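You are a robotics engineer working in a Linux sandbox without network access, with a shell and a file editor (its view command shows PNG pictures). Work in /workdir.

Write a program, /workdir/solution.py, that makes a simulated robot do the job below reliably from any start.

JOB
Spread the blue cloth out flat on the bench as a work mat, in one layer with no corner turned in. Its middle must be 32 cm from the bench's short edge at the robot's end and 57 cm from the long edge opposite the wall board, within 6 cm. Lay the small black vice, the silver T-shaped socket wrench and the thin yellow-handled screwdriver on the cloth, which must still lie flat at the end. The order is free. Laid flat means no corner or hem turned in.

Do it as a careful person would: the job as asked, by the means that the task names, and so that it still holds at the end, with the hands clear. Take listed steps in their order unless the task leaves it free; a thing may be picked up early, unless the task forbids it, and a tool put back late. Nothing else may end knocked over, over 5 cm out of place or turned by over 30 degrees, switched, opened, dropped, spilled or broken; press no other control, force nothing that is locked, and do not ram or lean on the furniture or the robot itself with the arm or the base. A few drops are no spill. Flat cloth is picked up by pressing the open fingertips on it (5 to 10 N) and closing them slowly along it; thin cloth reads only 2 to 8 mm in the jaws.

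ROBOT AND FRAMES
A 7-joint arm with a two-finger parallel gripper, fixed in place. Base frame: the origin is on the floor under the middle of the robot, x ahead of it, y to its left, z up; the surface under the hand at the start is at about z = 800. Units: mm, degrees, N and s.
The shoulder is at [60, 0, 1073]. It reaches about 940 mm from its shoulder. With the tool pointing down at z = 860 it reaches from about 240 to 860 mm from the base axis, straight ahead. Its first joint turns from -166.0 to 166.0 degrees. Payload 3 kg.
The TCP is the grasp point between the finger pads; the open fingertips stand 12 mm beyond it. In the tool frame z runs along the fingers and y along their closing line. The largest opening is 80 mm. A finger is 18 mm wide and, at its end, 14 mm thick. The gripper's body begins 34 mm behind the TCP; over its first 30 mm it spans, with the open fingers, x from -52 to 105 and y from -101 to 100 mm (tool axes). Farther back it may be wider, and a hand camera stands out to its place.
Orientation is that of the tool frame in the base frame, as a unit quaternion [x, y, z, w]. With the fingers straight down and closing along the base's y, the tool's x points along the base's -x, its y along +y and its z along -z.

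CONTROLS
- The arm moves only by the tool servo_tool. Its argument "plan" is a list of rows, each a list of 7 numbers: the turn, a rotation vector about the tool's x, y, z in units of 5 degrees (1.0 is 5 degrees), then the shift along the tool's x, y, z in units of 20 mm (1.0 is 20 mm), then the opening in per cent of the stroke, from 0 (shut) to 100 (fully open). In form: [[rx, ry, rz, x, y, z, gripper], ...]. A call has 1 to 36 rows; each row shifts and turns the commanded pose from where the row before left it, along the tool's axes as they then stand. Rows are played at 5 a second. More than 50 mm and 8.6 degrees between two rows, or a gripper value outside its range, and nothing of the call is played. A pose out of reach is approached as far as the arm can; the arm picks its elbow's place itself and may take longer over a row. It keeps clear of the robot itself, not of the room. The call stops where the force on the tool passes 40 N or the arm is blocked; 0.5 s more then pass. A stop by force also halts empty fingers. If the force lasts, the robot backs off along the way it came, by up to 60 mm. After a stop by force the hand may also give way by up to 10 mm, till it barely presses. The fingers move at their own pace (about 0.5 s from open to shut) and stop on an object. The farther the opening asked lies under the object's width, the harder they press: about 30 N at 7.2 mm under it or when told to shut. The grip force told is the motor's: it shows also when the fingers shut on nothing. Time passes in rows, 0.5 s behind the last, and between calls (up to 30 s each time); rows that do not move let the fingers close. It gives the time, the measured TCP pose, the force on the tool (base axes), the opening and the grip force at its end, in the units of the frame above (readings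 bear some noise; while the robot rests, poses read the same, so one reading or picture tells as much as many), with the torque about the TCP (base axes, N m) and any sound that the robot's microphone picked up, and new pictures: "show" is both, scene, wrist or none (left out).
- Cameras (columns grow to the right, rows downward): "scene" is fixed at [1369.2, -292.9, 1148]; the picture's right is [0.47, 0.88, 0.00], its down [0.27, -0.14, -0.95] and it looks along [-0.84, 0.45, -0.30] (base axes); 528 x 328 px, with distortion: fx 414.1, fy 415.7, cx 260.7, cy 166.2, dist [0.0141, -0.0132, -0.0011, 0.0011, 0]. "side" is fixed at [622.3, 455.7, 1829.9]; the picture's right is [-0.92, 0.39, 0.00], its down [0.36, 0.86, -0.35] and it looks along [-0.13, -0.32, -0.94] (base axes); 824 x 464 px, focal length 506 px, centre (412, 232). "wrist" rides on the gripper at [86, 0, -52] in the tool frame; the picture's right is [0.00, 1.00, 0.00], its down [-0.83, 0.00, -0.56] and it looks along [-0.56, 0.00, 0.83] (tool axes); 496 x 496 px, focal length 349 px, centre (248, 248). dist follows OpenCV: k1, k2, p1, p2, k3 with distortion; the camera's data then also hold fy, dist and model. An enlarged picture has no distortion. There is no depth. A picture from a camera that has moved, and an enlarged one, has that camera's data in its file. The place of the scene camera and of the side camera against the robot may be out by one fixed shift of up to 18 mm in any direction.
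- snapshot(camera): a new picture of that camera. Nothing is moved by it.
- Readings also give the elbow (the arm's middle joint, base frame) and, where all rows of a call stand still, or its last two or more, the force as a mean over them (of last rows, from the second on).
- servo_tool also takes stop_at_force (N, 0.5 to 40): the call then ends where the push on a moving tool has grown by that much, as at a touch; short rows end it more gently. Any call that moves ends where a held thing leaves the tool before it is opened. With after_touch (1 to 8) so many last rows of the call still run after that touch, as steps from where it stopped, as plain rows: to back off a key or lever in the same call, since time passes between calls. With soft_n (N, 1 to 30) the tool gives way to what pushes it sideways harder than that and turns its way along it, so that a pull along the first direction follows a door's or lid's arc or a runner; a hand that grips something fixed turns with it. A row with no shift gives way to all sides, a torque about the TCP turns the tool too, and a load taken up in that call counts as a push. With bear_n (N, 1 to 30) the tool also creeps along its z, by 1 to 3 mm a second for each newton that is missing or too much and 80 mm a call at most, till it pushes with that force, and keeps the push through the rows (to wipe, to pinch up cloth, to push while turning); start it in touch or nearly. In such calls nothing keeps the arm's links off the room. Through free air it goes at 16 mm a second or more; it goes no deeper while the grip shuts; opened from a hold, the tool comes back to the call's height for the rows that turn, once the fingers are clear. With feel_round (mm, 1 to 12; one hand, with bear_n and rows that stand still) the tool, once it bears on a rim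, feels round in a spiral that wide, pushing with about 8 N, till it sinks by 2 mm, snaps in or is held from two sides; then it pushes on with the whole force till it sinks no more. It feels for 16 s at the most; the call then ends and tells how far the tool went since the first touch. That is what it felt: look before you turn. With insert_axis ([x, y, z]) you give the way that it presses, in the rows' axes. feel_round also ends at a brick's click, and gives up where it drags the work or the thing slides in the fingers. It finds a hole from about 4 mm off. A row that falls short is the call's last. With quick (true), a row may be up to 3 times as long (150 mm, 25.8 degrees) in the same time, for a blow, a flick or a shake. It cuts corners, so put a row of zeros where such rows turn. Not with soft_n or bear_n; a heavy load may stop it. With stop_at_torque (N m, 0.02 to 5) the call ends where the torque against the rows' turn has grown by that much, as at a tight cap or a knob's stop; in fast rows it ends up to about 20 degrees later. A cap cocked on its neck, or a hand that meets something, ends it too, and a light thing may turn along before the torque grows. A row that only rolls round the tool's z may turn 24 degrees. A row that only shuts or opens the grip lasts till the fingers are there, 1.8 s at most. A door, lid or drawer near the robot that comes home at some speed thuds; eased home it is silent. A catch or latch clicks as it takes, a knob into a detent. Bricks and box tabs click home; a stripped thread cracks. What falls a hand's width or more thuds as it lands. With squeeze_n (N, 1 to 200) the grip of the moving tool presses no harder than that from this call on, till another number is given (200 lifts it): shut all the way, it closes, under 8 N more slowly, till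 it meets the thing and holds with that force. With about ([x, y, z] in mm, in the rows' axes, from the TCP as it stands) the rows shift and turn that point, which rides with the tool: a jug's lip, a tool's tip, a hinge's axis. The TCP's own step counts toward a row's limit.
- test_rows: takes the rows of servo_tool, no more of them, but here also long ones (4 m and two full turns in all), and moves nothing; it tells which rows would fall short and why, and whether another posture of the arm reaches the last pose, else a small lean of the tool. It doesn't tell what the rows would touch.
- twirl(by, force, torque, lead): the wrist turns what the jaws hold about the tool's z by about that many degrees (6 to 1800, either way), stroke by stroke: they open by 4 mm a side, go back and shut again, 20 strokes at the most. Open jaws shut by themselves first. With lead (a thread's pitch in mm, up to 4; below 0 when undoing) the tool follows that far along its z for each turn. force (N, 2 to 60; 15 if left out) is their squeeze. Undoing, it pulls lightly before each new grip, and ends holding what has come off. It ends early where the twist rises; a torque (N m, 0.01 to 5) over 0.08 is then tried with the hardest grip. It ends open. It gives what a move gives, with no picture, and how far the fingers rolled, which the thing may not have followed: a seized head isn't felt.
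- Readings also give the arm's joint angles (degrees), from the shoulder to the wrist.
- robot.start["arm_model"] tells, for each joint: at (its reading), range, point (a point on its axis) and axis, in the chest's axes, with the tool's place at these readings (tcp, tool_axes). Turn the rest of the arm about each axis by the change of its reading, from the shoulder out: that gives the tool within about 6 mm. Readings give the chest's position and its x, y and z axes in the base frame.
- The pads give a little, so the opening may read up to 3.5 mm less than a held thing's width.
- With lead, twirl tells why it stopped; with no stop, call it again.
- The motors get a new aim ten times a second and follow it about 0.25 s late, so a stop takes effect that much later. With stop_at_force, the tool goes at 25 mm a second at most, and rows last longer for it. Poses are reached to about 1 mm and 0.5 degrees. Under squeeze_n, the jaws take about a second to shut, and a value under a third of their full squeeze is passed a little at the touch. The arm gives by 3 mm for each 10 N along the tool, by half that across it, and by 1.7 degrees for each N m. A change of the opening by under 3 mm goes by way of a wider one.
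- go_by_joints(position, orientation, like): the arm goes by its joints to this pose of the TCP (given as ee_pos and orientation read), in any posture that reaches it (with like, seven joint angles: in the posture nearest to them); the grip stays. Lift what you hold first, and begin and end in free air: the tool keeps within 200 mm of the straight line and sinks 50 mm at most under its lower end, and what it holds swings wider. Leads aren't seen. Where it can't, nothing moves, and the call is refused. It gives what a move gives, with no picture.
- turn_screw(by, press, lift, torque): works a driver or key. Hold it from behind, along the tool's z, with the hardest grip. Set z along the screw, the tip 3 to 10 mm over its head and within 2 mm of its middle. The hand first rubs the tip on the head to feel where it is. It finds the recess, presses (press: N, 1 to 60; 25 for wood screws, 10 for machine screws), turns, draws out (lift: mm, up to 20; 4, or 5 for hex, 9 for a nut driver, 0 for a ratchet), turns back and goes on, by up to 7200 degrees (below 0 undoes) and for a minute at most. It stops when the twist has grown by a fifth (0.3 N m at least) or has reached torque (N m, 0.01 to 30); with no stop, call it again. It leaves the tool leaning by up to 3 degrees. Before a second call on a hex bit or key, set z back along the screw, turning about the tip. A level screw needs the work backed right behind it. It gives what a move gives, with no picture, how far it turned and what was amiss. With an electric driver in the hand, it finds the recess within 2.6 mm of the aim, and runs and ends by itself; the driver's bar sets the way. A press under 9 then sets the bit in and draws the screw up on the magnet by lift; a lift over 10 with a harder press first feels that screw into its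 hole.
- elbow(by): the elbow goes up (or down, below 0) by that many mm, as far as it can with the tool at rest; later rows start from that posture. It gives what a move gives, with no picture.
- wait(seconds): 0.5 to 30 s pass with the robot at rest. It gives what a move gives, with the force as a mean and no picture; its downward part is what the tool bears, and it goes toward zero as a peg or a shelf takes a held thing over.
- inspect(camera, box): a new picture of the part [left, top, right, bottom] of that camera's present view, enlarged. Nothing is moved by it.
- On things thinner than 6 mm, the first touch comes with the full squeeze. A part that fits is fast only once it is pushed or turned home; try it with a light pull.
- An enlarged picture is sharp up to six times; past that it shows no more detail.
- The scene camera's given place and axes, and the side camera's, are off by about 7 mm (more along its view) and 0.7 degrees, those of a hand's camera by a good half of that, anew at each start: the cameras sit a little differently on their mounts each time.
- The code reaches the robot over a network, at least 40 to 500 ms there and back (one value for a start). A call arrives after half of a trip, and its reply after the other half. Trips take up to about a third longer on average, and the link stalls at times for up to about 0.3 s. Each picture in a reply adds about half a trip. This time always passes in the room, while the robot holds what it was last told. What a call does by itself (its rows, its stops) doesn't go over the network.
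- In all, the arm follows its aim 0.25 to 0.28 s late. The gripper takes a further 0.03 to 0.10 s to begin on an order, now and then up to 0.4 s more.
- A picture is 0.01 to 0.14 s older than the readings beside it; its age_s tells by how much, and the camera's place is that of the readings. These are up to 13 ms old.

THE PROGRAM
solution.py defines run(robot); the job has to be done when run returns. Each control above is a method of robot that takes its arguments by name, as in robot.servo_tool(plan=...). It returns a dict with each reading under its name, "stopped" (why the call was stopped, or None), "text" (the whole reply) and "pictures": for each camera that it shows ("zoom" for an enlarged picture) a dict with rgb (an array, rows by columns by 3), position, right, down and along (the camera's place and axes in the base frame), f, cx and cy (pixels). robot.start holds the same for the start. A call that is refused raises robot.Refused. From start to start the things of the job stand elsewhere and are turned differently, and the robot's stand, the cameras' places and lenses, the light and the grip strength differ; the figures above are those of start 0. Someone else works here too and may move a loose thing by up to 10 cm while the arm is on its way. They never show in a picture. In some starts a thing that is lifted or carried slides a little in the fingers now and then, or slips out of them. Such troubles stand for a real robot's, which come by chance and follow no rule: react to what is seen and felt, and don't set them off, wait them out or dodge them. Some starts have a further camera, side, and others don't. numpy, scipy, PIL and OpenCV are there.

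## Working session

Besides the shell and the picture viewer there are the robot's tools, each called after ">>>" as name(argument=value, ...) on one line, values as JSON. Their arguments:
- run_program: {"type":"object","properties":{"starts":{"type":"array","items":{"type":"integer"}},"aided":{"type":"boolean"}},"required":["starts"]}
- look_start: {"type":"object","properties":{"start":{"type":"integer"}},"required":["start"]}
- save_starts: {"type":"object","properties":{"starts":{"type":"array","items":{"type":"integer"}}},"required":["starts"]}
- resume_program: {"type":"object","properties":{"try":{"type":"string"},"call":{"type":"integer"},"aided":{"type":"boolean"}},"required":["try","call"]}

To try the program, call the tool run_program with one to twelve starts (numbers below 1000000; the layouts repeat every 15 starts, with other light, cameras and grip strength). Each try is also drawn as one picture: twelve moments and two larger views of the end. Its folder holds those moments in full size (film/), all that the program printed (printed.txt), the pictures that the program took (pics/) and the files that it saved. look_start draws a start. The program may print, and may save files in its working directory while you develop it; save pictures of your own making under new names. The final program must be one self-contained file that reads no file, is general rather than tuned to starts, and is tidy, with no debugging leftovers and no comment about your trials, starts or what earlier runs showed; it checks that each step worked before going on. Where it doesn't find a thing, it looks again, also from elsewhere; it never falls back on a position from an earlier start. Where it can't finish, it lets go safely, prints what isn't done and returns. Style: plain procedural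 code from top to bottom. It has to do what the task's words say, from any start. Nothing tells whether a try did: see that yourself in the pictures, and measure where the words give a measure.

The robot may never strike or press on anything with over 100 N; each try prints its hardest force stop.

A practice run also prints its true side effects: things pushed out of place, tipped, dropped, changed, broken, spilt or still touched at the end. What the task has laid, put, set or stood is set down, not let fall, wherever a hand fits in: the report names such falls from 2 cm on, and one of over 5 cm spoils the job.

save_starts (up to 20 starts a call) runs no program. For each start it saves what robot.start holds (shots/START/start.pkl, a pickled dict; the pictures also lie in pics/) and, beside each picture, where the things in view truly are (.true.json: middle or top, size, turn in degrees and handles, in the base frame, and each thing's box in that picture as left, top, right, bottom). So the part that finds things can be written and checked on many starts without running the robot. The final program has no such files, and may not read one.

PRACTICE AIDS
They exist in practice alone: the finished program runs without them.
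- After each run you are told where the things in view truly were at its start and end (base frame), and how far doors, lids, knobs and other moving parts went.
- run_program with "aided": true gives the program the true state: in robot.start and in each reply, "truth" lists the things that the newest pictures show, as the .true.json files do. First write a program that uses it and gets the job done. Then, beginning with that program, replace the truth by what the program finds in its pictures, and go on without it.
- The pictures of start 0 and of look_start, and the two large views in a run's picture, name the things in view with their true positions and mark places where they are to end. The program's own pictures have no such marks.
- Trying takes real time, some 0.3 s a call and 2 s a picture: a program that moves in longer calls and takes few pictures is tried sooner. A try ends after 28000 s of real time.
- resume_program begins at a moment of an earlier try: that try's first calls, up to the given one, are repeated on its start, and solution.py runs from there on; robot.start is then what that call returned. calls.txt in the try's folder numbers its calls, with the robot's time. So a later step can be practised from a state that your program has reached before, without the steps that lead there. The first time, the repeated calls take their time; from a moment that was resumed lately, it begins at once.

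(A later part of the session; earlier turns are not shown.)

```bash
cd /workdir && ls -la . dev runs | head -80 && cat dev/main.py
```

```text
.:
total 36
drwxr-xr-x  7 agent agent 4096 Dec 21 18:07 .
drwxr-xr-x 22 root  root  4096 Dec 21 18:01 ..
drwxr-xr-x  2 agent agent 4096 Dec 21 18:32 dev
drwxr-xr-x  2 agent agent 4096 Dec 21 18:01 pics
drwxr-xr-x  9 agent agent 4096 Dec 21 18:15 runs
drwxr-xr-x 17 agent agent 4096 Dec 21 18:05 shots
-rw-r--r--  1 agent agent 8145 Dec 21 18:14 solution.py
drwxr-xr-x  3 agent agent 4096 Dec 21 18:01 start0

dev:
total 15296
drwxr-xr-x 2 agent agent    4096 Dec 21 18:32 .
drwxr-xr-x 7 agent agent    4096 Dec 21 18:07 ..
-rw-r--r-- 1 agent agent    8145 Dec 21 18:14 aided.py
-rw-r--r-- 1 agent agent    2000 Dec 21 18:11 base.py
-rw-r--r-- 1 agent agent    3227 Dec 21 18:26 cal.py
-rw-r--r-- 1 agent agent    2639 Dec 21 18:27 cal2.py
-rw-r--r-- 1 agent agent    1145 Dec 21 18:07 e1.py
-rw-r--r-- 1 agent agent    1519 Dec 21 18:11 e2.py
-rw-r--r-- 1 agent agent    1286 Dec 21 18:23 ev1.py
-rw-r--r-- 1 agent agent    1144 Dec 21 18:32 ev2.py
-rw-r--r-- 1 agent agent    2034 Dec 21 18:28 layout.py
-rw-r--r-- 1 agent agent 2080223 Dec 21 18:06 m_scene0.png
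-rw-r--r-- 1 agent agent 1332873 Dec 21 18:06 m_scene1.png
-rw-r--r-- 1 agent agent 3120968 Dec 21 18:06 m_side0.png
-rw-r--r-- 1 agent agent 3080946 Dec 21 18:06 m_side1.png
-rw-r--r-- 1 agent agent 1524465 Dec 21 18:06 m_side2.png
-rw-r--r-- 1 agent agent 2318473 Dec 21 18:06 m_wrist0.png
-rw-r--r-- 1 agent agent 2033442 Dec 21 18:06 m_wrist1.png
-rw-r--r-- 1 agent agent   41380 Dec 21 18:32 main.py
-rw-r--r-- 1 agent agent    1228 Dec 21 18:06 mont.py
-rw-r--r-- 1 agent agent   30745 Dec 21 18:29 o.png
-rw-r--r-- 1 agent agent     940 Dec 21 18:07 o1.py
-rw-r--r-- 1 agent agent    1007 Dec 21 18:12 o2.py
-rw-r--r-- 1 agent agent     270 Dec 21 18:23 o3.py
-rw-r--r-- 1 agent agent    1442 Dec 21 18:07 util.py
-rw-r--r-- 1 agent agent    8040 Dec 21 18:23 vis.py

runs:
total 36
drwxr-xr-x 9 agent agent 4096 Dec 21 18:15 .
drwxr-xr-x 7 agent agent 4096 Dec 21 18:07 ..
drwxr-xr-x 3 agent agent 4096 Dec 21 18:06 002_start1
drwxr-xr-x 4 agent agent 4096 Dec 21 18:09 003_start0
drwxr-xr-x 4 agent agent 4096 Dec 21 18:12 004_start7
drwxr-xr-x 4 agent agent 4096 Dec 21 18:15 005_start2
drwxr-xr-x 4 agent agent 4096 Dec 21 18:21 005_start3
drwxr-xr-x 4 agent agent 4096 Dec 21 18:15 005_start5
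drwxr-xr-x 4 agent agent 4096 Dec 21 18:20 005_start6
"""Slide the blue cloth to its place on the bench and lay the vice, wrench and screwdriver on it.

Everything is found with the wrist camera. Lengths are mm and angles degrees, in the base frame.
The hand's attitude is a yaw (at 0 the camera is on the -x side of the fingers) and a pitch
(above 0 the fingers swing toward the camera's side, at 34 the camera looks straight down).
"""
import itertools
from types import SimpleNamespace

import cv2
import numpy as np
from scipy import fft, ndimage
from scipy.optimize import least_squares
from scipy.spatial.transform import Rotation

BENCH_Z = 800.0
FROM_SHORT_EDGE, FROM_LONG_EDGE = 320.0, 570.0
MOST_OFFSET = 30.0          # how far off that place the cloth may be aimed to keep clear of things
PLACE_TOLERANCE = 45.0      # the job's 60 mm, less a margin for measuring
CLOTH_SIDE, CLOTH_THICK = 205.0, 4.0
CARRY_LIFT = 38.0
TRIES = 9                   # for each thing and step

SHOULDER = np.array([60.0, 0.0, 1073.0])
CAMERA = np.array([86.0, 0.0, -52.0])
CAMERA_DOWN, CAMERA_ALONG = np.array([-0.83, 0.0, -0.56]), np.array([-0.56, 0.0, 0.83])
UP = np.array([0.0, 0.0, 1.0])
MAP_HALF, MAP_RES = 700.0, 2.0


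def box(x0, x1, y0, y1, z0, z1=None):
    z1 = z0 if z1 is None else z1
    return np.array([(x0, y0, z0), (x1, y0, z1), (x1, y1, z1), (x0, y1, z0)], float)


# Each tool in its own frame, x along its length. parts: outlines with their heights; groups: the
# parts that must each be seen; grips: places along x, best first; slot: x, y and turn on the cloth.
TOOLS = {
    "vice": dict(
        parts=[box(-1, 17, -22, 22, 14), box(17, 45, 8, 22, 14), box(17, 45, -22, -9, 14),
               np.array([(-45, 14, 9), (-1, 9, 13), (-1, 20.5, 13), (-45, 16, 9)]),
               np.array([(-45, -16, 9), (-1, -20.5, 13), (-1, -9, 13), (-45, -14, 9)]),
               box(30.5, 37.5, -40, -22, 8), box(27, 41, -54, -40, 8)],
        groups=[0, 0, 0, 1, 1, 2, 2], colour="silver", coloured=[6], least_outline=0.42,
        grips=[7, 13, -8], width=44, openings=[66, 54], headroom=9, slot=(34, 42, 90)),
    "wrench": dict(
        parts=[box(-90, -69, -44, -12, 13), box(-88, -71, -12, 30, 13), box(-71, 88, -4, 4, 10, 3)],
        groups=[0, 1, 2], colour="silver", coloured=[0, 1, 2], least_outline=0.5,
        grips=[-35, -48, -20, -5], width=8, openings=[30, 18], headroom=3.5, slot=(1, -46, 0)),
    "screwdriver": dict(
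        parts=[box(-81, -8, -4, 4, 4), box(-8, 80, -1.5, 1.5, 3)],
        groups=[0, 1], colour="yellow", coloured=[0], least_outline=0.5,
        grips=[-35, -22, -50, -66], width=7, openings=[28, 17], headroom=3.5, slot=(-3, -8, -9)),
}


class CannotFinish(Exception):
    pass


# ---------------------------------------------------------------- plane geometry

def unit(angle):
    return np.array([np.cos(np.radians(angle)), np.sin(np.radians(angle))])


def turned(points, angle):
    c, s = unit(angle)
    return np.asarray(points, float) @ np.array([[c, s], [-s, c]])


def bearing(vector):
    return np.degrees(np.arctan2(vector[1], vector[0]))


def wrap(angle, middle=0.0, period=360.0):
    return (angle - middle + period / 2) % period - period / 2 + middle


def above(xy, z):
    return np.array([xy[0], xy[1], z], float)


def distance(a, b):
    return float(np.linalg.norm(np.subtract(a, b)))


def depth_in(polygon, points):
    """How far each point lies inside the polygon (below 0: outside)."""
    polygon = np.float32(polygon)
    return np.array([cv2.pointPolygonTest(polygon, (float(p[0]), float(p[1])), True) for p in points])


def hull(points):
    return cv2.convexHull(np.float32(points))[:, 0].astype(float)


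def square(xy, yaw):
    return xy + turned(CLOTH_SIDE / 2 * np.array([(1, 1), (-1, 1), (-1, -1), (1, -1)]), yaw)


def placed(points, pose):
    """Points of a tool's own frame in the base frame; side -1 is the tool lying on its other face."""
    return pose["xy"] + turned(points[:, :2] * (1, pose["side"]), pose["yaw"])


def make_probes(tool):
    """Points on a tool's rim with their normals and groups, and points in and beside its coloured parts."""
    rim, normal, group, core, flank = [], [], [], [], []
    for k, part in enumerate(tool["parts"]):
        others = [other[:, :2] for other in tool["parts"] if other is not part]
        for a, b in zip(part, np.roll(part, -1, 0)):
            length = distance(a[:2], b[:2])
            out = np.array([b[1] - a[1], a[0] - b[0], 0]) / length
            count = int(length / 2)
            for p in a + (np.arange(count)[:, None] + 0.5) / count * (b - a):
                at_rim, beside = np.max([depth_in(other, [p, p + 6 * out]) for other in others], 0)
                if at_rim > -0.5:
                    continue
                rim.append(p)
                normal.append(complex(*out[:2]) ** 2)
                group.append(tool["groups"][k])
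                if k in tool["coloured"]:
                    core.append(p - 3 * out)
                    if beside < -4:
                        flank.append(p + 6 * out)
    return SimpleNamespace(rim=np.array(rim), normal=np.array(normal), group=np.array(group),
                           core=np.array(core), flank=np.array(flank))


PROBES = {name: make_probes(tool) for name, tool in TOOLS.items()}


def rim_of(name, pose):
    return placed(PROBES[name].rim, pose)


def finger_prints(grip, opening):
    """Points of the bench that the open fingertips cover, in the tool's own frame."""
    return np.array([(grip + x, side * (opening / 2 + y))
                     for x in (-9, 0, 9) for y in (0, 7, 14) for side in (-1, 1)])


# ---------------------------------------------------------------- pictures

def project(pic, points):
    ray = np.asarray(points, float) - pic["position"]
    scale = pic["f"] / np.maximum(ray @ pic["along"], 1.0)
    return pic["cx"] - 0.5 + scale * (ray @ pic["right"]), pic["cy"] - 0.5 + scale * (ray @ pic["down"])


def on_bench(pic, pixels):
    slopes = (np.reshape(pixels, (-1, 2)) + 0.5 - (pic["cx"], pic["cy"])) / pic["f"]
    ray = pic["along"] + slopes @ np.array([pic["right"], pic["down"]])
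    return (pic["position"] + ray * (BENCH_Z - pic["position"][2]) / ray[:, 2:])[:, :2]


def clear_of_fingers(pic, opening):
    mask = np.zeros(pic["rgb"].shape[:2], np.uint8)
    for side in (-1, 1):
        ray = np.array([(x, side * (opening / 2 + y), z) for x in (-11, 11)
                        for y, z in ((0, 12), (15, 12), (0, -30), (42, -30))]) - CAMERA
        slopes = np.c_[ray[:, 1], ray @ CAMERA_DOWN] / (ray @ CAMERA_ALONG)[:, None]
        cv2.fillConvexPoly(mask, np.int32(hull(slopes * pic["f"] + (pic["cx"], pic["cy"]))), 1)
    return 1 - cv2.dilate(mask, np.ones((31, 31), np.uint8))


def remounted(pic, mount):
    """The picture with its camera shifted and turned by mount (3 shifts, 3 turns, in its own axes)."""
    frame = np.array([pic["right"], pic["down"], pic["along"]]).T
    right, down, along = (frame @ Rotation.from_rotvec(mount[3:], degrees=True).as_matrix()).T
    return dict(pic, position=pic["position"] + frame @ mount[:3], right=right, down=down, along=along)


def fit_mount(pics):
    """The camera's mounting error: the one with which the pictures agree on the bench top."""
    sift = cv2.SIFT_create(1500, contrastThreshold=0.008, enable_precise_upscale=True)
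    marks = []
    for pic in pics:
        keys, codes = sift.detectAndCompute(cv2.cvtColor(pic["rgb"], cv2.COLOR_RGB2GRAY), pic["clear"])
        if keys:
            marks.append((pic, np.array([key.pt for key in keys]), codes))
    pairs = []
    for (a, at_a, codes_a), (b, at_b, codes_b) in itertools.combinations(marks, 2):
        matches = cv2.BFMatcher(crossCheck=True).match(codes_a, codes_b)
        p, q = at_a[[m.queryIdx for m in matches]], at_b[[m.trainIdx for m in matches]]
        near = np.linalg.norm(on_bench(a, p) - on_bench(b, q), axis=1) < 30
        if near.sum() >= 5:
            pairs.append((a, p[near], b, q[near]))

    def gaps(mount):
        return np.concatenate([on_bench(remounted(a, mount), p) - on_bench(remounted(b, mount), q)
                               for a, p, b, q in pairs])

    mount, usual = np.zeros(6), np.array([3, 3, 8, 0.4, 0.4, 0.4])
    for scale in (8, 4, 3, 2, 1.5, 1.5) if pairs else ():
        weight = 1 / np.hypot(1, np.linalg.norm(gaps(mount), axis=1, keepdims=True) / scale)
        mount = least_squares(lambda m: np.r_[(weight * gaps(m)).ravel() / 3, m / usual], mount, x_scale=usual).x
    return mount


def top_view(pic, z, res, middle=None, half=None):
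    """The picture redrawn from straight above, true to scale at height z; columns are x, rows y."""
    height = pic["position"][2] - z
    middle = on_bench(pic, (pic["cx"], pic["cy"]))[0] if middle is None else np.asarray(middle)
    half = height if half is None else half
    steps = np.arange(-half, half + res / 2, res)
    x, y = np.meshgrid(middle[0] + steps, middle[1] + steps)
    u, v = np.float32(project(pic, np.dstack([x, y, np.full(x.shape, z)])))
    rgb = cv2.GaussianBlur(np.float32(pic["rgb"]), (0, 0), max(0.5, 0.4 * res * pic["f"] / height))
    valid = cv2.erode(cv2.remap(pic["clear"], u, v, cv2.INTER_NEAREST), np.ones((3, 3), np.uint8))
    return SimpleNamespace(rgb=cv2.remap(rgb, u, v, cv2.INTER_LINEAR, borderMode=cv2.BORDER_REPLICATE),
                           valid=valid > 0, origin=middle - half, res=res, z=z, xy=np.dstack([x, y]))


def gradients(top):
    """Relative change of each colour channel per pixel, as x + iy."""
    level = np.log(top.rgb + 15)
    return (cv2.Scharr(level, -1, 1, 0) + 1j * cv2.Scharr(level, -1, 0, 1)) / 32 * top.valid[..., None]


def edge_field(top, floor):
    """Edge directions at twice their angle, so that light on dark equals dark on light; size 0 to 1."""
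    slope = gradients(top)
    return (slope * slope).mean(2) / ((abs(slope) ** 2).mean(2) + floor ** 2)


def colour_field(top, colour):
    """How blue, yellow or silver (grey and lighter than its surroundings) each place is, 0 to 1."""
    r, g, b = np.moveaxis(top.rgb + 10, 2, 0)
    if colour == "blue":
        cues = [(b - r) / (b + r) / 0.12 - 1]
    elif colour == "yellow":
        cues = [(np.minimum(r, 1.25 * g) - b) / (r + b) / 0.2 - 0.7, r / 50 - 1.2]
    else:
        low, high = top.rgb.min(2) + 10, top.rgb.max(2) + 10
        around = cv2.medianBlur(np.uint8(np.minimum(low, 255)), 2 * int(30 / top.res) + 1)
        cues = [2 * np.log(low / around), 5 * low / high - 2.2]
    return np.clip(cues, 0, 1).prod(0) * top.valid


# ---------------------------------------------------------------- finding the bench

def edge_points(pic):
    """Places of the edges in a picture, were they on the bench top, and their normals toward the dark."""
    top = top_view(pic, BENCH_Z, MAP_RES)
    slope = ndimage.gaussian_filter(gradients(top).mean(2), 1.0)
    on_edge = cv2.Canny(np.int16(slope.real * 1000), np.int16(slope.imag * 1000), 15, 30, L2gradient=True) > 0
    return top.xy[on_edge], -np.c_[slope.real[on_edge], slope.imag[on_edge]] / abs(slope[on_edge])[:, None]


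def agreed_lengths(edges, angle, offsets):
    """For lines with this normal, the length of edge on them that more than one picture shows.

    Lines of the floor shift from picture to picture; those of the bench top stay.
    """
    counts = []
    for points, normals in edges:
        facing = points[normals @ unit(angle) > 0.97]
        count = np.histogram(facing @ unit(angle), np.r_[offsets - 1, offsets[-1] + 1])[0]
        counts.append(ndimage.maximum_filter1d(np.convolve(count, np.ones(3), "same"), 5))
    return MAP_RES * (np.sum(counts, 0) - np.max(counts, 0))


def near_edge(edges, angles, farthest):
    """The long straight edge of the dark bench top that faces the robot: (normal's angle, offset) or None."""
    offsets = np.arange(100, 800, 2.0)
    lengths = np.array([agreed_lengths(edges, a, offsets) * (offsets < farthest(a)) for a in angles])
    row, column = np.unravel_index(lengths.argmax(), lengths.shape)
    if lengths[row, column] < 150:
        return None
    angle, offset = angles[row], offsets[column]
    points, normals = (np.concatenate(part) for part in zip(*edges))
    for band in (10, 6, 4):
        on_line = points[(abs(points @ unit(angle) - offset) < band) & (normals @ unit(angle) > 0.97)]
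        dx, dy, x, y = cv2.fitLine(np.float32(on_line), cv2.DIST_HUBER, 0, 0.01, 0.001).ravel()
        angle = wrap(bearing((dx, dy)) + 90, angle, 180)
        offset = unit(angle) @ (x, y)
    return angle, offset


def free_corner(edges, angle, offset):
    """The corner where the near edge ends at the open long edge, on the right; None if it isn't seen."""
< truncated lines 336-612 >
...         job.tools[name] = None
        known = job.tools.get(name)
        take_in(job, view(job, xy, height, wanted))
        found = job.cloth if name == "cloth" else job.tools[name]
        if found and found is not known:
            if distance(found["xy"], xy) < 60:
                return found
            take_in(job, view(job, found["xy"], 340 if name == "cloth" else 300))
            found = job.cloth if name == "cloth" else job.tools[name]
            if found:
                return found
    raise CannotFinish(f"the {name} was not found")


# ---------------------------------------------------------------- choosing places

def cells(job, points):
    return (np.asarray(points) - job.goal + MAP_HALF) / MAP_RES


def map_of(job, polygons):
    """A map of the bench round the cloth's place that is true within the polygons."""
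    mask = np.zeros((int(2 * MAP_HALF / MAP_RES) + 1,) * 2, np.uint8)
    for polygon in polygons:
        cv2.fillPoly(mask, [np.int32(np.rint(cells(job, polygon)))], 1)
    return mask > 0


def shapes(poses):
    return [placed(part, pose) for name, pose in poses.items() if pose for part in TOOLS[name]["parts"]]


def room_map(taken):
    """Distance to the nearest place that is taken; within such places it goes on below 0."""
    if not taken.any():
        return np.full(taken.shape, MAP_HALF)
    return MAP_RES * (ndimage.distance_transform_edt(~taken) - ndimage.distance_transform_edt(taken))


def least_room(job, room, points):
    at = cells(job, points)
    return ndimage.map_coordinates(room, [at[..., 1], at[..., 0]], order=1).min(-1)


def clutter_map(job, pics):
    """Where the pictures show the edges of things other than the job's own, or show nothing at all."""
    seen, marked = 0, 0
    for pic in pics:
        top = top_view(pic, BENCH_Z + 2, MAP_RES, job.goal, MAP_HALF)
        seen = seen + top.valid
        marked = marked + ndimage.maximum_filter(abs(gradients(top)).max(2) > 0.07, 3)
    own = shapes(job.tools) + ([job.cloth["outline"]] if job.cloth else [])
    return (2 * marked >= seen) & (room_map(map_of(job, own)) > 14)


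def swept_by_cloth(job, target):
    return hull(np.r_[job.cloth["outline"], square(target, job.bench_yaw)])


def in_the_way(job, target):
    swept = swept_by_cloth(job, target)
    return [name for name, pose in job.tools.items()
            if pose and depth_in(swept, rim_of(name, pose)[::3]).max() > -12]


def choose_target(job):
    """The place for the cloth: near to the one asked for, and lying on or against as little as possible."""
    def cost(target):
        covered = (job.clutter & map_of(job, [square(target, job.bench_yaw)])).sum() * MAP_RES ** 2
        return distance(target, job.goal) + 50 * len(in_the_way(job, target)) + covered / 70

    offsets = [o for o in itertools.product(range(-30, 31, 5), repeat=2) if np.hypot(*o) <= MOST_OFFSET]
    return min((job.goal + turned(offset, job.bench_yaw) for offset in offsets), key=cost)


def choose_parking(job, name, target):
    """A free spot of the bench near the tool, off the cloth's way, with room for the fingers."""
    tool, now = TOOLS[name], job.tools[name]
    bench = job.corner + turned([(15, 15), (2000, 15), (2000, 2000), (15, 2000)], job.bench_yaw)
    others = shapes({other: pose for other, pose in job.tools.items() if other != name})
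    room = room_map(job.clutter | ~map_of(job, [bench]) | map_of(job, others + [swept_by_cloth(job, target)]))
    needed = np.r_[PROBES[name].rim[::3, :2], finger_prints(tool["grips"][0], tool["openings"][0])]
    spots = job.goal + np.array(list(itertools.product(range(-500, 501, 20), repeat=2)))
    spots = spots[abs(np.linalg.norm(spots - SHOULDER[:2], axis=1) - 540) < 160]
    options = []
    for twist in (0, 90, 180, 270):
        yaw = job.bench_yaw + twist
        free = least_room(job, room, spots[:, None] + placed(needed, dict(now, xy=0, yaw=yaw)))
        cost = np.linalg.norm(spots - now["xy"], axis=1) + abs(wrap(yaw - now["yaw"])) / 3 - 25 * np.minimum(free, 28)
        options.append((cost.min(), dict(now, xy=spots[cost.argmin()], yaw=yaw)))
    return min(options, key=lambda option: option[0])[1]


def nominal_slot(job, name):
    x, y, twist = TOOLS[name]["slot"]
    yaw = wrap(job.cloth["yaw"], job.bench_yaw, 90)
    side = job.tools[name]["side"] if job.tools[name] else 1
    return dict(xy=job.cloth["xy"] + turned((x, y), yaw), yaw=yaw + twist, side=side)


def choose_slot(job, name):
    """The roomiest pose near the tool's slot, given what lies on the cloth and what is still to come."""
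    tool, slot = TOOLS[name], nominal_slot(job, name)
    lying = {other: pose for other, pose in job.tools.items() if other != name}
    coming = {other: nominal_slot(job, other) for other in lying if not on_cloth(job, other)}
    taken = map_of(job, shapes(lying) + shapes(coming))
    room, finger_room = room_map(taken | ~map_of(job, [job.cloth["outline"]])), room_map(taken)
    prints = finger_prints(tool["grips"][0], tool["width"] + 12)
    spots = slot["xy"] + np.array(list(itertools.product(range(-24, 25, 2), repeat=2)))
    options = []
    for twist in range(-12, 13, 3):
        pose = dict(slot, xy=0, yaw=slot["yaw"] + twist)
        free = np.minimum(least_room(job, room, spots[:, None] + rim_of(name, pose)),
                          least_room(job, finger_room, spots[:, None] + placed(prints, pose)) + 5)
        cost = 0.15 * (np.linalg.norm(spots - slot["xy"], axis=1) + abs(twist)) - free
        options.append((cost.min(), dict(pose, xy=spots[cost.argmin()], free=free[cost.argmin()])))
    return min(options, key=lambda option: option[0])[1]


def on_cloth(job, name):
    """Whether the tool lies wholly on the cloth and across no other tool."""
    pose = job.tools[name]
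    if not pose or not job.cloth:
        return False
    rim = rim_of(name, pose)[::2]
    others = shapes({other: at for other, at in job.tools.items() if other != name})
    return depth_in(job.cloth["outline"], rim).min() > 1 and all(depth_in(part, rim).max() < 1.5 for part in others)


def choose_grasp(job, name, goal):
    """Where and how to hold the tool so that the arm reaches both ends of the carry; None if it can't."""
    tool, pose = TOOLS[name], job.tools[name]
    room = room_map(map_of(job, shapes({other: at for other, at in job.tools.items() if other != name})))
    options = []
    for (rank, grip), opening, flip in itertools.product(enumerate(tool["grips"]), tool["openings"], (0, 180)):
        start, end = (at["xy"] + grip * unit(at["yaw"]) for at in (pose, goal))
        yaws = usable_yaw(pose["yaw"] + flip, start), usable_yaw(goal["yaw"] + flip, end)
        free = least_room(job, room, placed(finger_prints(grip, opening), pose))
        for pitch in (0, 5, -5, 10, 15, 20, 25, 30):
            if all(reachable(above(xy, BENCH_Z + 13), yaw, pitch) for xy, yaw in zip((start, end), yaws)):
                cost = (6 * rank + 2 * (tool["openings"][0] - opening) + abs(pitch) - 12 * min(free, 5)
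                        + (abs(yaws[0] - job.yaw) + abs(yaws[1] - yaws[0])) / 30
                        + 40 * job.blocked[name].count((grip, opening)))
                options.append(SimpleNamespace(cost=cost, start=start, end=end, yaws=yaws, pitch=pitch,
                                               grip=grip, opening=opening))
                break
    return min(options, key=lambda option: option.cost, default=None)


# ---------------------------------------------------------------- handling

def support_z(job, xy):
    return BENCH_Z + (CLOTH_THICK if job.cloth and depth_in(job.cloth["outline"], [xy])[0] > -5 else 0)


def holds(job, name):
    return abs(job.reply["gripper_width"] - TOOLS[name]["width"]) < 0.1 * TOOLS[name]["width"] + 3


def still_there(job, name):
    """Whether the part of the tool that the newest picture shows is where it was."""
    fit = fit_tool(name, picture(job), job.tools[name])
    sideways = turned(fit["xy"] - job.tools[name]["xy"], -fit["yaw"])[1]
    return fit["outline"] > 0.3 * fit["seen"] and abs(sideways) < 5


def pick_up(job, name, grasp):
    """Close the fingers on the tool just over what it lies on, and lift it."""
    tool, support = TOOLS[name], support_z(job, grasp.start)
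    touch_z = support + tip_drop(grasp.pitch)
    if not go(job, above(grasp.start, touch_z + 70), grasp.yaws[0], grasp.pitch, grasp.opening, show="wrist"):
        return False
    if not still_there(job, name) or not go(job, above(grasp.start, touch_z + 27)):
        return False
    if feel_down(job, grasp.start, touch_z, show="wrist") > tool["headroom"]:
        job.blocked[name].append((grasp.grip, grasp.opening))
        return False
    picture(job)
    go(job, above(grasp.start, hand(job)[2] + (2.0 if support > BENCH_Z else 1.0)))
    set_jaws(job, 0)
    if not holds(job, name):
        job.blocked[name].append((grasp.grip, grasp.opening))
        set_jaws(job, min(grasp.opening, job.reply["gripper_width"] + 14))
        return False
    job.blocked[name].clear()
    job.held, job.held_over = name, hand(job)[2] - support
    return go(job, above(grasp.start, hand(job)[2] + CARRY_LIFT), step=13) and holds(job, name)


def put_down(job, xy, insist=True):
    """Lower what is held till it rests and let go. Unless insisting, keep it if it lands on something high."""
    rest_z = support_z(job, xy) + job.held_over
    if holds(job, job.held) and hand(job)[2] > rest_z + 24:
        go(job, above(xy, rest_z + 22), step=13)
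    if holds(job, job.held) and feel_down(job, xy, rest_z) > 14 and not insist and holds(job, job.held):
        return False
    set_jaws(job, min(80, job.reply["gripper_width"] + 12))
    job.held = None
    return True


def carry(job, name, choose_goal):
    """One try at moving a tool. The next look shows how it went."""
    grasp = choose_grasp(job, name, choose_goal()) if job.tools[name] else None
    pose = look_for(job, name, grasp and grasp.yaws[0])
    goal = choose_goal()
    grasp = choose_grasp(job, name, goal)
    if not grasp:
        raise CannotFinish(f"the {name} is out of reach")
    if pick_up(job, name, grasp):
        height = hand(job)[2]
        if go(job, above(grasp.end, height), grasp.yaws[1], step=30) and not put_down(job, grasp.end, insist=False):
            go(job, above(grasp.end, height), step=13)
            go(job, above(grasp.start, height), grasp.yaws[0], step=30)
        job.tools[name] = pose = dict(pose, xy=hand(job)[:2] - grasp.grip * unit(pose["yaw"] + job.yaw - grasp.yaws[0]),
                                      yaw=pose["yaw"] + job.yaw - grasp.yaws[0])
    if job.held:
        put_down(job, hand(job)[:2])
    job.lost_at[name] = pose
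    rise(job)


def cloth_unmoved(job):
    """Whether the blue in the newest picture still fills the cloth's outline and no more."""
    top = top_view(picture(job), BENCH_Z + CLOTH_THICK, 4.0, hand(job)[:2], 120)
    depth = depth_in(job.cloth["outline"], top.xy[top.valid])
    blue = colour_field(top, "blue")[top.valid] > 0.5
    return (blue != (depth > 0))[abs(depth) > 7].mean() < 0.04


def slide_cloth(job, target):
    """Draw the cloth along the bench under two fingertips by its leading hem, which keeps it spread."""
    cloth = job.cloth
    way = bearing(target - cloth["xy"])
    lead, twist = wrap(cloth["yaw"], way, 90), wrap(job.bench_yaw - cloth["yaw"], 0, 90)
    hold = turned((CLOTH_SIDE / 2 - 27, 0.7 * (way - lead)), lead)
    start, end = cloth["xy"] + hold, target + turned(hold, twist)
    touch_z = BENCH_Z + CLOTH_THICK + tip_drop(0)
    options = [(yaw, pitch) for pitch in (0, 10, 20) for yaw in
               sorted((usable_yaw(lead + flip, start) for flip in (0, 180)), key=lambda yaw: abs(yaw - job.yaw))
               if reachable(above(start, touch_z), yaw, pitch) and reachable(above(end, touch_z), yaw + twist, pitch)]
    if not options:
        raise CannotFinish("the cloth is out of reach")
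    yaw, pitch = options[0]
    if (go(job, above(start, touch_z + 80), yaw, pitch, 80, show="wrist") and cloth_unmoved(job)
            and go(job, above(start, touch_z + 24)) and abs(feel_down(job, start, touch_z, show="wrist")) < 6
            and cloth_unmoved(job)):
        go(job, above(end, hand(job)[2]), yaw + twist, step=15, bear_n=4)
        job.cloth = dict(cloth, xy=cloth["xy"] + hand(job)[:2] - start)
    rise(job)


# ---------------------------------------------------------------- the job

def count_try(job, step):
    job.tries[step] = job.tries.get(step, 0) + 1
    if job.tries[step] > TRIES:
        raise CannotFinish(f"could not {step}")


def spread_cloth(job):
    """Clear the way, then slide the cloth to its place."""
    while True:
        for name in TOOLS:
            if not job.tools[name]:
                look_for(job, name)
        if not job.cloth:
            look_for(job, "cloth")
        target = choose_target(job)
        if not in_the_way(job, target):
            look_for(job, "cloth", job.bench_yaw + 90)
            if distance(job.cloth["xy"], target) < 12 and lies_flat(job.cloth):
                return
        for name in in_the_way(job, target)[:1]:
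            count_try(job, f"move the {name} out of the cloth's way")
            carry(job, name, lambda: choose_parking(job, name, target))
            look_for(job, name)
            break
        else:
            count_try(job, "lay the cloth flat in its place")
            slide_cloth(job, target)


def still_to_do(job):
    missing = [f"the {name} is not on the cloth" for name in TOOLS if not on_cloth(job, name)]
    if not job.cloth or job.goal is None or distance(job.cloth["xy"], job.goal) > PLACE_TOLERANCE:
        missing.append("the cloth is not in its place")
    if job.cloth and not lies_flat(job.cloth):
        missing.append("the cloth does not lie flat")
    return missing


def work(job):
    survey(job)
    while still_to_do(job):
        if not job.cloth or distance(job.cloth["xy"], job.goal) > PLACE_TOLERANCE or not lies_flat(job.cloth):
            spread_cloth(job)
            continue
        name = next(name for name in TOOLS if not on_cloth(job, name))
        count_try(job, f"lay the {name} on the cloth")
        carry(job, name, lambda: choose_slot(job, name))
        look_for(job, "cloth")


def run(robot):
    job = SimpleNamespace(robot=robot, reply=robot.start, yaw=0.0, yaw_now=0.0, pitch=0.0, opening=80.0,
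                          mount=np.zeros(6), goal=None, cloth=None, tools=dict.fromkeys(TOOLS), lost_at={},
                          held=None, blocked={name: [] for name in TOOLS}, tries={})
    try:
        work(job)
        print("Done: the cloth lies flat, %.0f mm from its place, with the three tools on it."
              % distance(job.cloth["xy"], job.goal))
    except (CannotFinish, robot.Refused) as reason:
        if job.held:
            put_down(job, hand(job)[:2])
        rise(job, 150)
        print(f"Not finished: {reason}; " + ", ".join(still_to_do(job)) + ".")
```

```bash
cd /workdir && sed -n 245,440p dev/main.py
```

```text
    """Places of the edges in a picture, were they on the bench top, and their normals toward the dark."""
    top = top_view(pic, BENCH_Z, MAP_RES)
    slope = ndimage.gaussian_filter(gradients(top).mean(2), 1.0)
    on_edge = cv2.Canny(np.int16(slope.real * 1000), np.int16(slope.imag * 1000), 15, 30, L2gradient=True) > 0
    return top.xy[on_edge], -np.c_[slope.real[on_edge], slope.imag[on_edge]] / abs(slope[on_edge])[:, None]


def agreed_lengths(edges, angle, offsets):
    """For lines with this normal, the length of edge on them that more than one picture shows.

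    Lines of the floor shift from picture to picture; those of the bench top stay.
    """
    counts = []
    for points, normals in edges:
        facing = points[normals @ unit(angle) > 0.97]
        count = np.histogram(facing @ unit(angle), np.r_[offsets - 1, offsets[-1] + 1])[0]
        counts.append(ndimage.maximum_filter1d(np.convolve(count, np.ones(3), "same"), 5))
    return MAP_RES * (np.sum(counts, 0) - np.max(counts, 0))


def near_edge(edges, angles, farthest):
    """The long straight edge of the dark bench top that faces the robot: (normal's angle, offset) or None."""
    offsets = np.arange(100, 800, 2.0)
    lengths = np.array([agreed_lengths(edges, a, offsets) * (offsets < farthest(a)) for a in angles])
    row, column = np.unravel_index(lengths.argmax(), lengths.shape)
    if lengths[row, column] < 150:
        return None
    angle, offset = angles[row], offsets[column]
    points, normals = (np.concatenate(part) for part in zip(*edges))
    for band in (10, 6, 4):
        on_line = points[(abs(points @ unit(angle) - offset) < band) & (normals @ unit(angle) > 0.97)]
        dx, dy, x, y = cv2.fitLine(np.float32(on_line), cv2.DIST_HUBER, 0, 0.01, 0.001).ravel()
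        angle = wrap(bearing((dx, dy)) + 90, angle, 180)
        offset = unit(angle) @ (x, y)
    return angle, offset


def free_corner(edges, angle, offset):
    """The corner where the near edge ends at the open long edge, on the right; None if it isn't seen."""
    across, along = unit(angle), unit(angle + 90)
    sideways = np.arange(-1100, 100, 2.0)
    front = np.concatenate([p[(abs(p @ across - offset) < 6) & (n @ across > 0.95)] @ along for p, n in edges])
    covered = np.histogram(front, np.arange(-1500, 501, 10))[0] > 1
    summed = lambda upto: np.interp(upto, np.arange(-1490, 501, 10), 10 * np.cumsum(covered))
    before, beyond = summed(sideways + 200) - summed(sideways), summed(sideways - 20) - summed(sideways - 320)
    inside = [(p[keep], n[keep]) for p, n in edges for keep in [abs(p @ across - offset - 250) < 250]]
    length = agreed_lengths(inside, angle + 90, sideways)
    score = ndimage.gaussian_filter1d(length, 2) * (length > 100) * (before > 60) * (beyond < 80)
    return across * offset + along * sideways[score.argmax()] if score.any() else None


# ---------------------------------------------------------------- finding the cloth and the tools

def see_cloth(pic):
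    """The cloth, if the picture shows the whole of it, with whatever lies on it."""
    top = top_view(pic, BENCH_Z + CLOTH_THICK, 1.0)
    blue = cv2.morphologyEx(np.uint8(colour_field(top, "blue") > 0.5), cv2.MORPH_OPEN, np.ones((5, 5), np.uint8))
    blue = cv2.morphologyEx(blue, cv2.MORPH_CLOSE, cv2.getStructuringElement(cv2.MORPH_ELLIPSE, (27, 27)))
    well_inside = ndimage.minimum_filter(top.valid, 7, mode="constant")
    best = None
    for contour in cv2.findContours(blue, cv2.RETR_EXTERNAL, cv2.CHAIN_APPROX_NONE)[0]:
        share = cv2.contourArea(contour) / CLOTH_SIDE ** 2
        if 0.4 < share < 1.25 and well_inside[contour[:, 0, 1], contour[:, 0, 0]].all():
            if best is None or abs(share - 1) < abs(best["share"] - 1):
                outline = top.origin + contour[:, 0]
                moments = cv2.moments(np.float32(outline))
                xy = np.array([moments["m10"], moments["m01"]]) / moments["m00"]
                yaw = np.angle(-np.sum(((outline - xy) @ (1, 1j)) ** 4), deg=True) / 4
                best = dict(xy=xy, yaw=yaw, outline=outline, share=share)
    return best


def lies_flat(cloth):
    """Flat means that it covers its full area and reaches out to all four corners."""
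    short = -depth_in(cloth["outline"], square(cloth["xy"], cloth["yaw"]))
    return cloth["share"] > 0.95 and short.max() < 13


def rough_poses(name, pic, count=6):
    """The best few matches of a tool's outline and colour, over all places and turns."""
    probes, top = PROBES[name], top_view(pic, BENCH_Z + 10, 2.0)
    size = len(top.valid)
    shape = (fft.next_fast_len(size + 50),) * 2
    fields = [edge_field(top, 0.05), colour_field(top, TOOLS[name]["colour"])]
    spectra = fft.fft2(np.complex64([ndimage.gaussian_filter(field, 0.7) for field in fields]), shape)
    best, best_yaw = np.full((size, size), -1.0), np.zeros((size, size))
    for yaw in range(0, 360, 4):
        kernels = np.zeros((2, *shape), np.complex64)
        for k, points, weight in ((0, probes.rim, probes.normal * np.exp(2j * np.radians(yaw))),
                                  (1, probes.core, 0.5), (1, probes.flank, -0.5)):
            columns, rows = np.rint(turned(points[:, :2], yaw) / top.res).astype(int).T
            np.add.at(kernels[k], (rows, columns), weight / len(points))
        score = fft.ifft2((spectra * fft.fft2(kernels).conj()).sum(0)).real[:size, :size]
        best_yaw[score > best] = yaw
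        best = np.maximum(best, score)
    peaks = np.argwhere(best == ndimage.maximum_filter(best, 7))
    peaks = peaks[np.argsort(-best[tuple(peaks.T)])[:count]]
    return [dict(xy=top.xy[r, c], yaw=best_yaw[r, c]) for r, c in peaks]


def fit_tool(name, pic, guess):
    """The best pose near a guess, with how much of the tool is in view and how well that matches."""
    probes, top = PROBES[name], top_view(pic, BENCH_Z + 10, 1.0, guess["xy"], 115)
    edges = ndimage.gaussian_filter(edge_field(top, 0.03), 0.8)
    colour = colour_field(top, TOOLS[name]["colour"])
    nudges = np.array(list(itertools.product(range(-2, 3), repeat=3)))
    eye, height = complex(*pic["position"][:2]), pic["position"][2] - BENCH_Z

    def sample(field, points, poses, side):
        at = poses[:, :2] @ [[1], [1j]] + np.exp(1j * np.radians(poses[:, 2:])) * (points[:, :2] @ (1, 1j * side))
        at = eye + (at - eye) * (height - 10) / (height - 2 - points[:, 2]) - complex(*top.origin)
        return ndimage.map_coordinates(field, [at.imag, at.real], order=1)

    fits = []
    for side in (1, -1):
        pose, normal = np.r_[guess["xy"], guess["yaw"]], probes.normal if side > 0 else probes.normal.conj()
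        for step in (2.0, 1.0, 0.4):
            poses = pose + step * nudges
            facing = normal * np.exp(2j * np.radians(poses[:, 2:]))
            match = (sample(edges, probes.rim, poses, side) * facing.conj()).real
            paint = sample(colour, probes.core, poses, side).mean(1) - sample(colour, probes.flank, poses, side).mean(1)
            k = np.argmax(match.mean(1) + 0.5 * paint)
            pose = poses[k]
        fits.append(dict(xy=pose[:2], yaw=pose[2], side=side, outline=match[k].mean(), paint=paint[k],
                         weakest=min(match[k][probes.group == g].mean() for g in set(probes.group)),
                         seen=sample(np.float32(top.valid), probes.rim, pose[None], side).mean()))
    return max(fits, key=quality)


def quality(fit):
    return fit["outline"] + 0.5 * fit["paint"]


def convincing(name, fit):
    return fit["outline"] > TOOLS[name]["least_outline"] and fit["weakest"] > 0.3 and fit["paint"] > 0.3


def see_tool(name, pic, last):
    """The tool's pose by this picture: the last one if that is out of view, None if the tool has gone."""
    if last:
        fit = fit_tool(name, pic, last)
        if fit["seen"] < 0.95:
            return last
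        if convincing(name, fit) and distance(fit["xy"], last["xy"]) < 4:
            return fit
    fits = [fit_tool(name, pic, guess) for guess in rough_poses(name, pic) + ([last] if last else [])]
    return max((fit for fit in fits if convincing(name, fit)), key=quality, default=None)


# ---------------------------------------------------------------- moving the arm

def attitude(yaw, pitch):
    return Rotation.from_euler("ZY", [yaw, 180 + pitch], degrees=True).as_matrix()


def usable_yaw(yaw, xy):
    """The same yaw, counted so that the last joint is nearest to the middle of its range."""
    return wrap(yaw, bearing(xy[:2] - SHOULDER[:2]) + 45)


def reachable(position, yaw, pitch):
    """Whether the wrist is neither too near to the shoulder nor too far, and clear of its roll limits."""
    fingers = attitude(yaw, pitch)[:, 2]
    flange = position - 207 * fingers - SHOULDER
    outward = flange - (flange @ fingers) * fingers
    wrist = np.linalg.norm(flange - 88 * outward / np.linalg.norm(outward))
    return 260 < wrist < 700 and -105 < yaw - bearing(flange) < 197


def hand(job):
    return np.array(job.reply["ee_pos"], float)


def go(job, position, yaw=None, pitch=None, opening=None, step=45.0, rest=0, show="none", **options):
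    """Move in a straight line, step mm a row. Tells whether the hand got there without a stop."""
    frame = Rotation.from_quat(job.reply["orientation"]).as_matrix()
    start = np.array([wrap(bearing(frame[:2, 1]) - 90, job.yaw_now), 0.0])
    start[1] = np.degrees(np.arcsin(-frame[:2, 2] @ unit(start[0])))
    job.yaw = job.yaw if yaw is None else yaw
    job.pitch = job.pitch if pitch is None else pitch
    job.opening = job.opening if opening is None else opening
    shift, turn = position - hand(job), (job.yaw, job.pitch) - start
    count = int(max(1, np.ceil(np.linalg.norm(shift) / step), np.ceil(np.linalg.norm(turn) / 8)))
    rows = []
    for k in range(1, count + 1):
        then = attitude(*(start + turn * k / count))
        spin = Rotation.from_matrix(frame.T @ then).as_rotvec(degrees=True)
        rows.append(np.r_[spin / 5, frame.T @ shift / count / 20, job.opening / 0.8].tolist())
        frame = then
    rows += [[0.0] * 6 + [job.opening / 0.8]] * rest
    for first in range(0, len(rows), 36):
        last = first + 36 >= len(rows)
        job.reply = job.robot.servo_tool(plan=rows[first:first + 36], show=show if last else "none", **options)
        if job.reply["stopped"]:
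            break
    frame = Rotation.from_quat(job.reply["orientation"]).as_matrix()
```

```bash
cd /workdir && sed -n 440,530p dev/main.py; cat dev/util.py dev/ev1.py dev/ev2.py
```

```text
    frame = Rotation.from_quat(job.reply["orientation"]).as_matrix()
    job.yaw_now = wrap(bearing(frame[:2, 1]) - 90, start[0] + turn[0] / 2)
    if job.reply["stopped"]:
        job.yaw = job.yaw_now
    return not job.reply["stopped"] and distance(hand(job), position) < 12


def set_jaws(job, opening):
    job.opening = opening
    job.reply = job.robot.servo_tool(plan=[[0.0] * 6 + [opening / 0.8]] * 2, show="none")
    return job.reply["gripper_width"]


def rise(job, height=75.0):
    """Straight up, till the fingers are clear of everything that lies on the bench."""
    if hand(job)[2] < BENCH_Z + height - 5:
        go(job, above(hand(job), BENCH_Z + height), step=25)


def feel_down(job, xy, z, show="none"):
    """Go down gently till something is touched near height z. Gives the height over z at which it ended."""
    for _ in range(3):
        before = hand(job)[2]
        go(job, above(xy, z - 8), step=2.5, stop_at_force=2.5, show=show)
        if hand(job)[2] < z + 3 or before - hand(job)[2] < 1.5:
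            break
    return hand(job)[2] - z


def tip_drop(pitch):
    """How far the lowest corner of the fingertips lies under the TCP."""
    return unit(abs(pitch)) @ (12, 9)


def picture(job):
    if "wrist" not in (job.reply.get("pictures") or {}):
        job.reply = dict(job.reply, pictures=job.robot.snapshot(camera="wrist")["pictures"])
    pic = job.reply["pictures"]["wrist"]
    return remounted(dict(pic, clear=clear_of_fingers(pic, job.reply["gripper_width"])), job.mount)


def view(job, xy, height, yaw=None, most_pitch=34):
    """A picture centred on xy from that height, as nearly from above as the arm can take it."""
    rise(job)
    radial = bearing(xy - SHOULDER[:2])
    yaws = [job.yaw if yaw is None else yaw, radial, radial + 180]
    pitches = [pitch for pitch in (34, 25, 15) if pitch <= most_pitch]
    for inward, wanted, pitch in itertools.product((0, 100, -100, 200, -200), yaws, pitches):
        frame, aim = attitude(wanted, pitch), xy - inward * unit(radial)
        sight = frame @ CAMERA_ALONG
        position = above(aim, BENCH_Z) + sight * height / sight[2] - frame @ CAMERA
        if reachable(position, usable_yaw(wanted, position), pitch):
            go(job, position, usable_yaw(wanted, position), pitch, opening=80, rest=2, show="wrist")
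            break
    return picture(job)


# ---------------------------------------------------------------- looking round

def take_in(job, pic):
    """Bring what is known of the cloth and the tools up to date with a picture."""
    job.cloth = see_cloth(pic) or job.cloth
    for name in TOOLS:
        job.tools[name] = see_tool(name, pic, job.tools[name])


def survey(job):
    """Find the bench's two edges and from them the cloth's place; note what else lies about."""
    start = hand(job)[:2]
    heading, pics, edge = bearing(start), [], None
    for swing, radius, height in ((8, 470, 400), (-8, 570, 500), (-30, 500, 450), (30, 500, 450)):
        pics.append(view(job, radius * unit(heading + swing), height, heading + swing, 25))
        edge = near_edge([edge_points(pic) for pic in pics], heading + np.arange(-70, 70, 0.5),
                         lambda angle: start @ unit(angle) + 150)
        if edge:
            break
    if not edge:
        raise CannotFinish("the bench's short edge was not found")

    # Along that edge from left to right, then back from the far side; further views only if the corner is missed.
    angle, offset = edge
    stops = [(200, 400, 10), (230, 0, 0), (200, -420, -10), (330, -360, -10), (400, -140, 165),
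             (170, -560, -25), (260, -620, -15), (150, -300, 0)]
    for count, (inward, left, twist) in enumerate(stops, 1):
        pics.append(view(job, turned((offset + inward, left), angle), 470, angle + twist, 25 if twist < 90 else 34))
        if count < 5:
            continue
        if count == 5:
            job.mount = fit_mount(pics)
            pics = [remounted(pic, job.mount) for pic in pics]
        edges = [edge_points(pic) for pic in pics]
import pickle,numpy as np,cv2,json,glob
from mont import sheet
def project(p,P):
    d=np.asarray(P,float)-np.asarray(p['position'],float)
    z=d@np.asarray(p['along']); x=d@np.asarray(p['right'])/z; y=d@np.asarray(p['down'])/z
    if p.get('dist') is not None:
        k1,k2,p1,p2,k3=p['dist']; r2=x*x+y*y; g=1+k1*r2+k2*r2*r2+k3*r2**3
        x,y=x*g+2*p1*x*y+p2*(r2+2*x*x), y*g+p1*(r2+2*y*y)+2*p2*x*y
    u=p['f']*x+p['cx']; v=p.get('fy',p['f'])*y+p['cy']
    return np.where(z>1,u,-1e4),np.where(z>1,v,-1e4)
def load(s): return pickle.load(open(f'/workdir/shots/{s}/start.pkl','rb'))
def truth(s):
    seen={}
    for f in glob.glob(f'/workdir/shots/{s}/pics/*.true.json'):
        for t in json.load(open(f))['things']: seen[t['name']]=t
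    return seen
def frame(s):
    b=truth(s)['bench left side']; a=np.radians(b['yaw'])
    return np.array(b['top'][:2]),np.array([np.cos(a),np.sin(a)]),np.array([-np.sin(a),np.cos(a)])
def ortho(p,o,ex,ey,xr,yr,res,z=800):
    X,Y=np.meshgrid(np.arange(xr[0],xr[1],res),np.arange(yr[1],yr[0],-res))
    P=np.dstack([o[0]+X*ex[0]+Y*ey[0],o[1]+X*ex[1]+Y*ey[1],np.full(X.shape,z)])
    u,v=project(p,P)
    return cv2.remap(p['rgb'],(u-0.5).astype('f4'),(v-0.5).astype('f4'),cv2.INTER_LINEAR)
def loadpic(path):
    p=json.load(open(path.replace('.png','.json')))
    p['rgb']=cv2.imread(path)[:,:,::-1].copy()
    for k in ('position','right','down','along'): p[k]=np.array(p[k],float)
    return p
import sys,time,pickle,glob
from vis import *
N={'vice':'stump vice','wrench':'combination wrench','screwdriver':'tuning screwdriver'}
def tpose(name,t):
    xy=np.array(t['centre'][:2]);y=t['yaw']
    if name=='vice': return xy,y+90
    if name=='wrench': return xy+turned((0,6.5),y),y
    return xy,y
if __name__=='__main__':
  for run in sys.argv[1:]:
    D=pickle.load(open(f'../runs/{run}/views.pkl','rb'))
    for i,d in enumerate(D):
        if d['tag'].split()[0] not in ('survey','pre','after','lost','end'): continue
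        pic=d['pic'];pic['clear']=clear_of_fingers(pic,d['width'])
        s=f"{run[4:]} {i:2d} {d['tag']:12s}"
        for name in N:
            C=candidates(name,pic)
            xy,y=tpose(name,d['truth'][N[name]])
            ok=[c for c in C if np.linalg.norm(c['xy']-xy)<10 and abs(wrap(c['yaw']-y))<8]
            bad=[c for c in C if not(np.linalg.norm(c['xy']-xy)<10 and abs(wrap(c['yaw']-y))<8)]
            s+=' |'+(f" {ok[0]['outline']:.2f} {ok[0]['paint']:5.2f} v{ok[0]['seen']:.1f} e{np.linalg.norm(ok[0]['xy']-xy):.0f}/{abs(wrap(ok[0]['yaw']-y)):.0f}{'M' if ok[0]['side']<0 and name!='screwdriver' else ' '}" if ok else ' '*22)
            s+=f" F {bad[0]['outline']:.2f} {bad[0]['paint']:5.2f}" if bad else ' '*13
        print(s,flush=True)
import sys,pickle,time
from main import *
for run_ in sys.argv[1:]:
    D=pickle.load(open(f'../runs/{run_}/views.pkl','rb'))
    b=D[0]['truth']['bench left side']
    pics=[dict(d['pic'],clear=clear_of_fingers(d['pic'],d['width'])) for d in D[1:7]]
    t=time.time()
    start=D[0]['pic']['position'][:2]+(86,0)
    e=near_edge([edge_points(p) for p in pics[:2]],bearing(start)+np.arange(-70,70,.5),lambda a:start@unit(a)+150)
    m=fit_mount(pics);pics=[remounted(p,m) for p in pics]
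    E=[edge_points(p) for p in pics]
    e2=near_edge(E,e[0]+np.arange(-4,4.1,.25),lambda _:e[1]+30)
    c=free_corner(E,*e2)
    goal=c+turned((320,570),e2[0])
    print(run_,np.round(e,1),np.round(e2,1),'goal err',turned(goal-b['top'][:2],-b['yaw']).round(1),round(time.time()-t,1))
    for d in D[1:]:
        p=remounted(dict(d['pic'],clear=clear_of_fingers(d['pic'],d['width'])),m)
        c=see_cloth(p)
        if c:
            T=d['truth']['microfibre cloth']
            print('   ',d['tag'],(c['xy']-T['centre'][:2]).round(1),round(wrap(c['yaw']-b['yaw'],0,90),1),round(c['share'],3),(-depth_in(c["outline"], square(c["xy"], c["yaw"]))).round())
```

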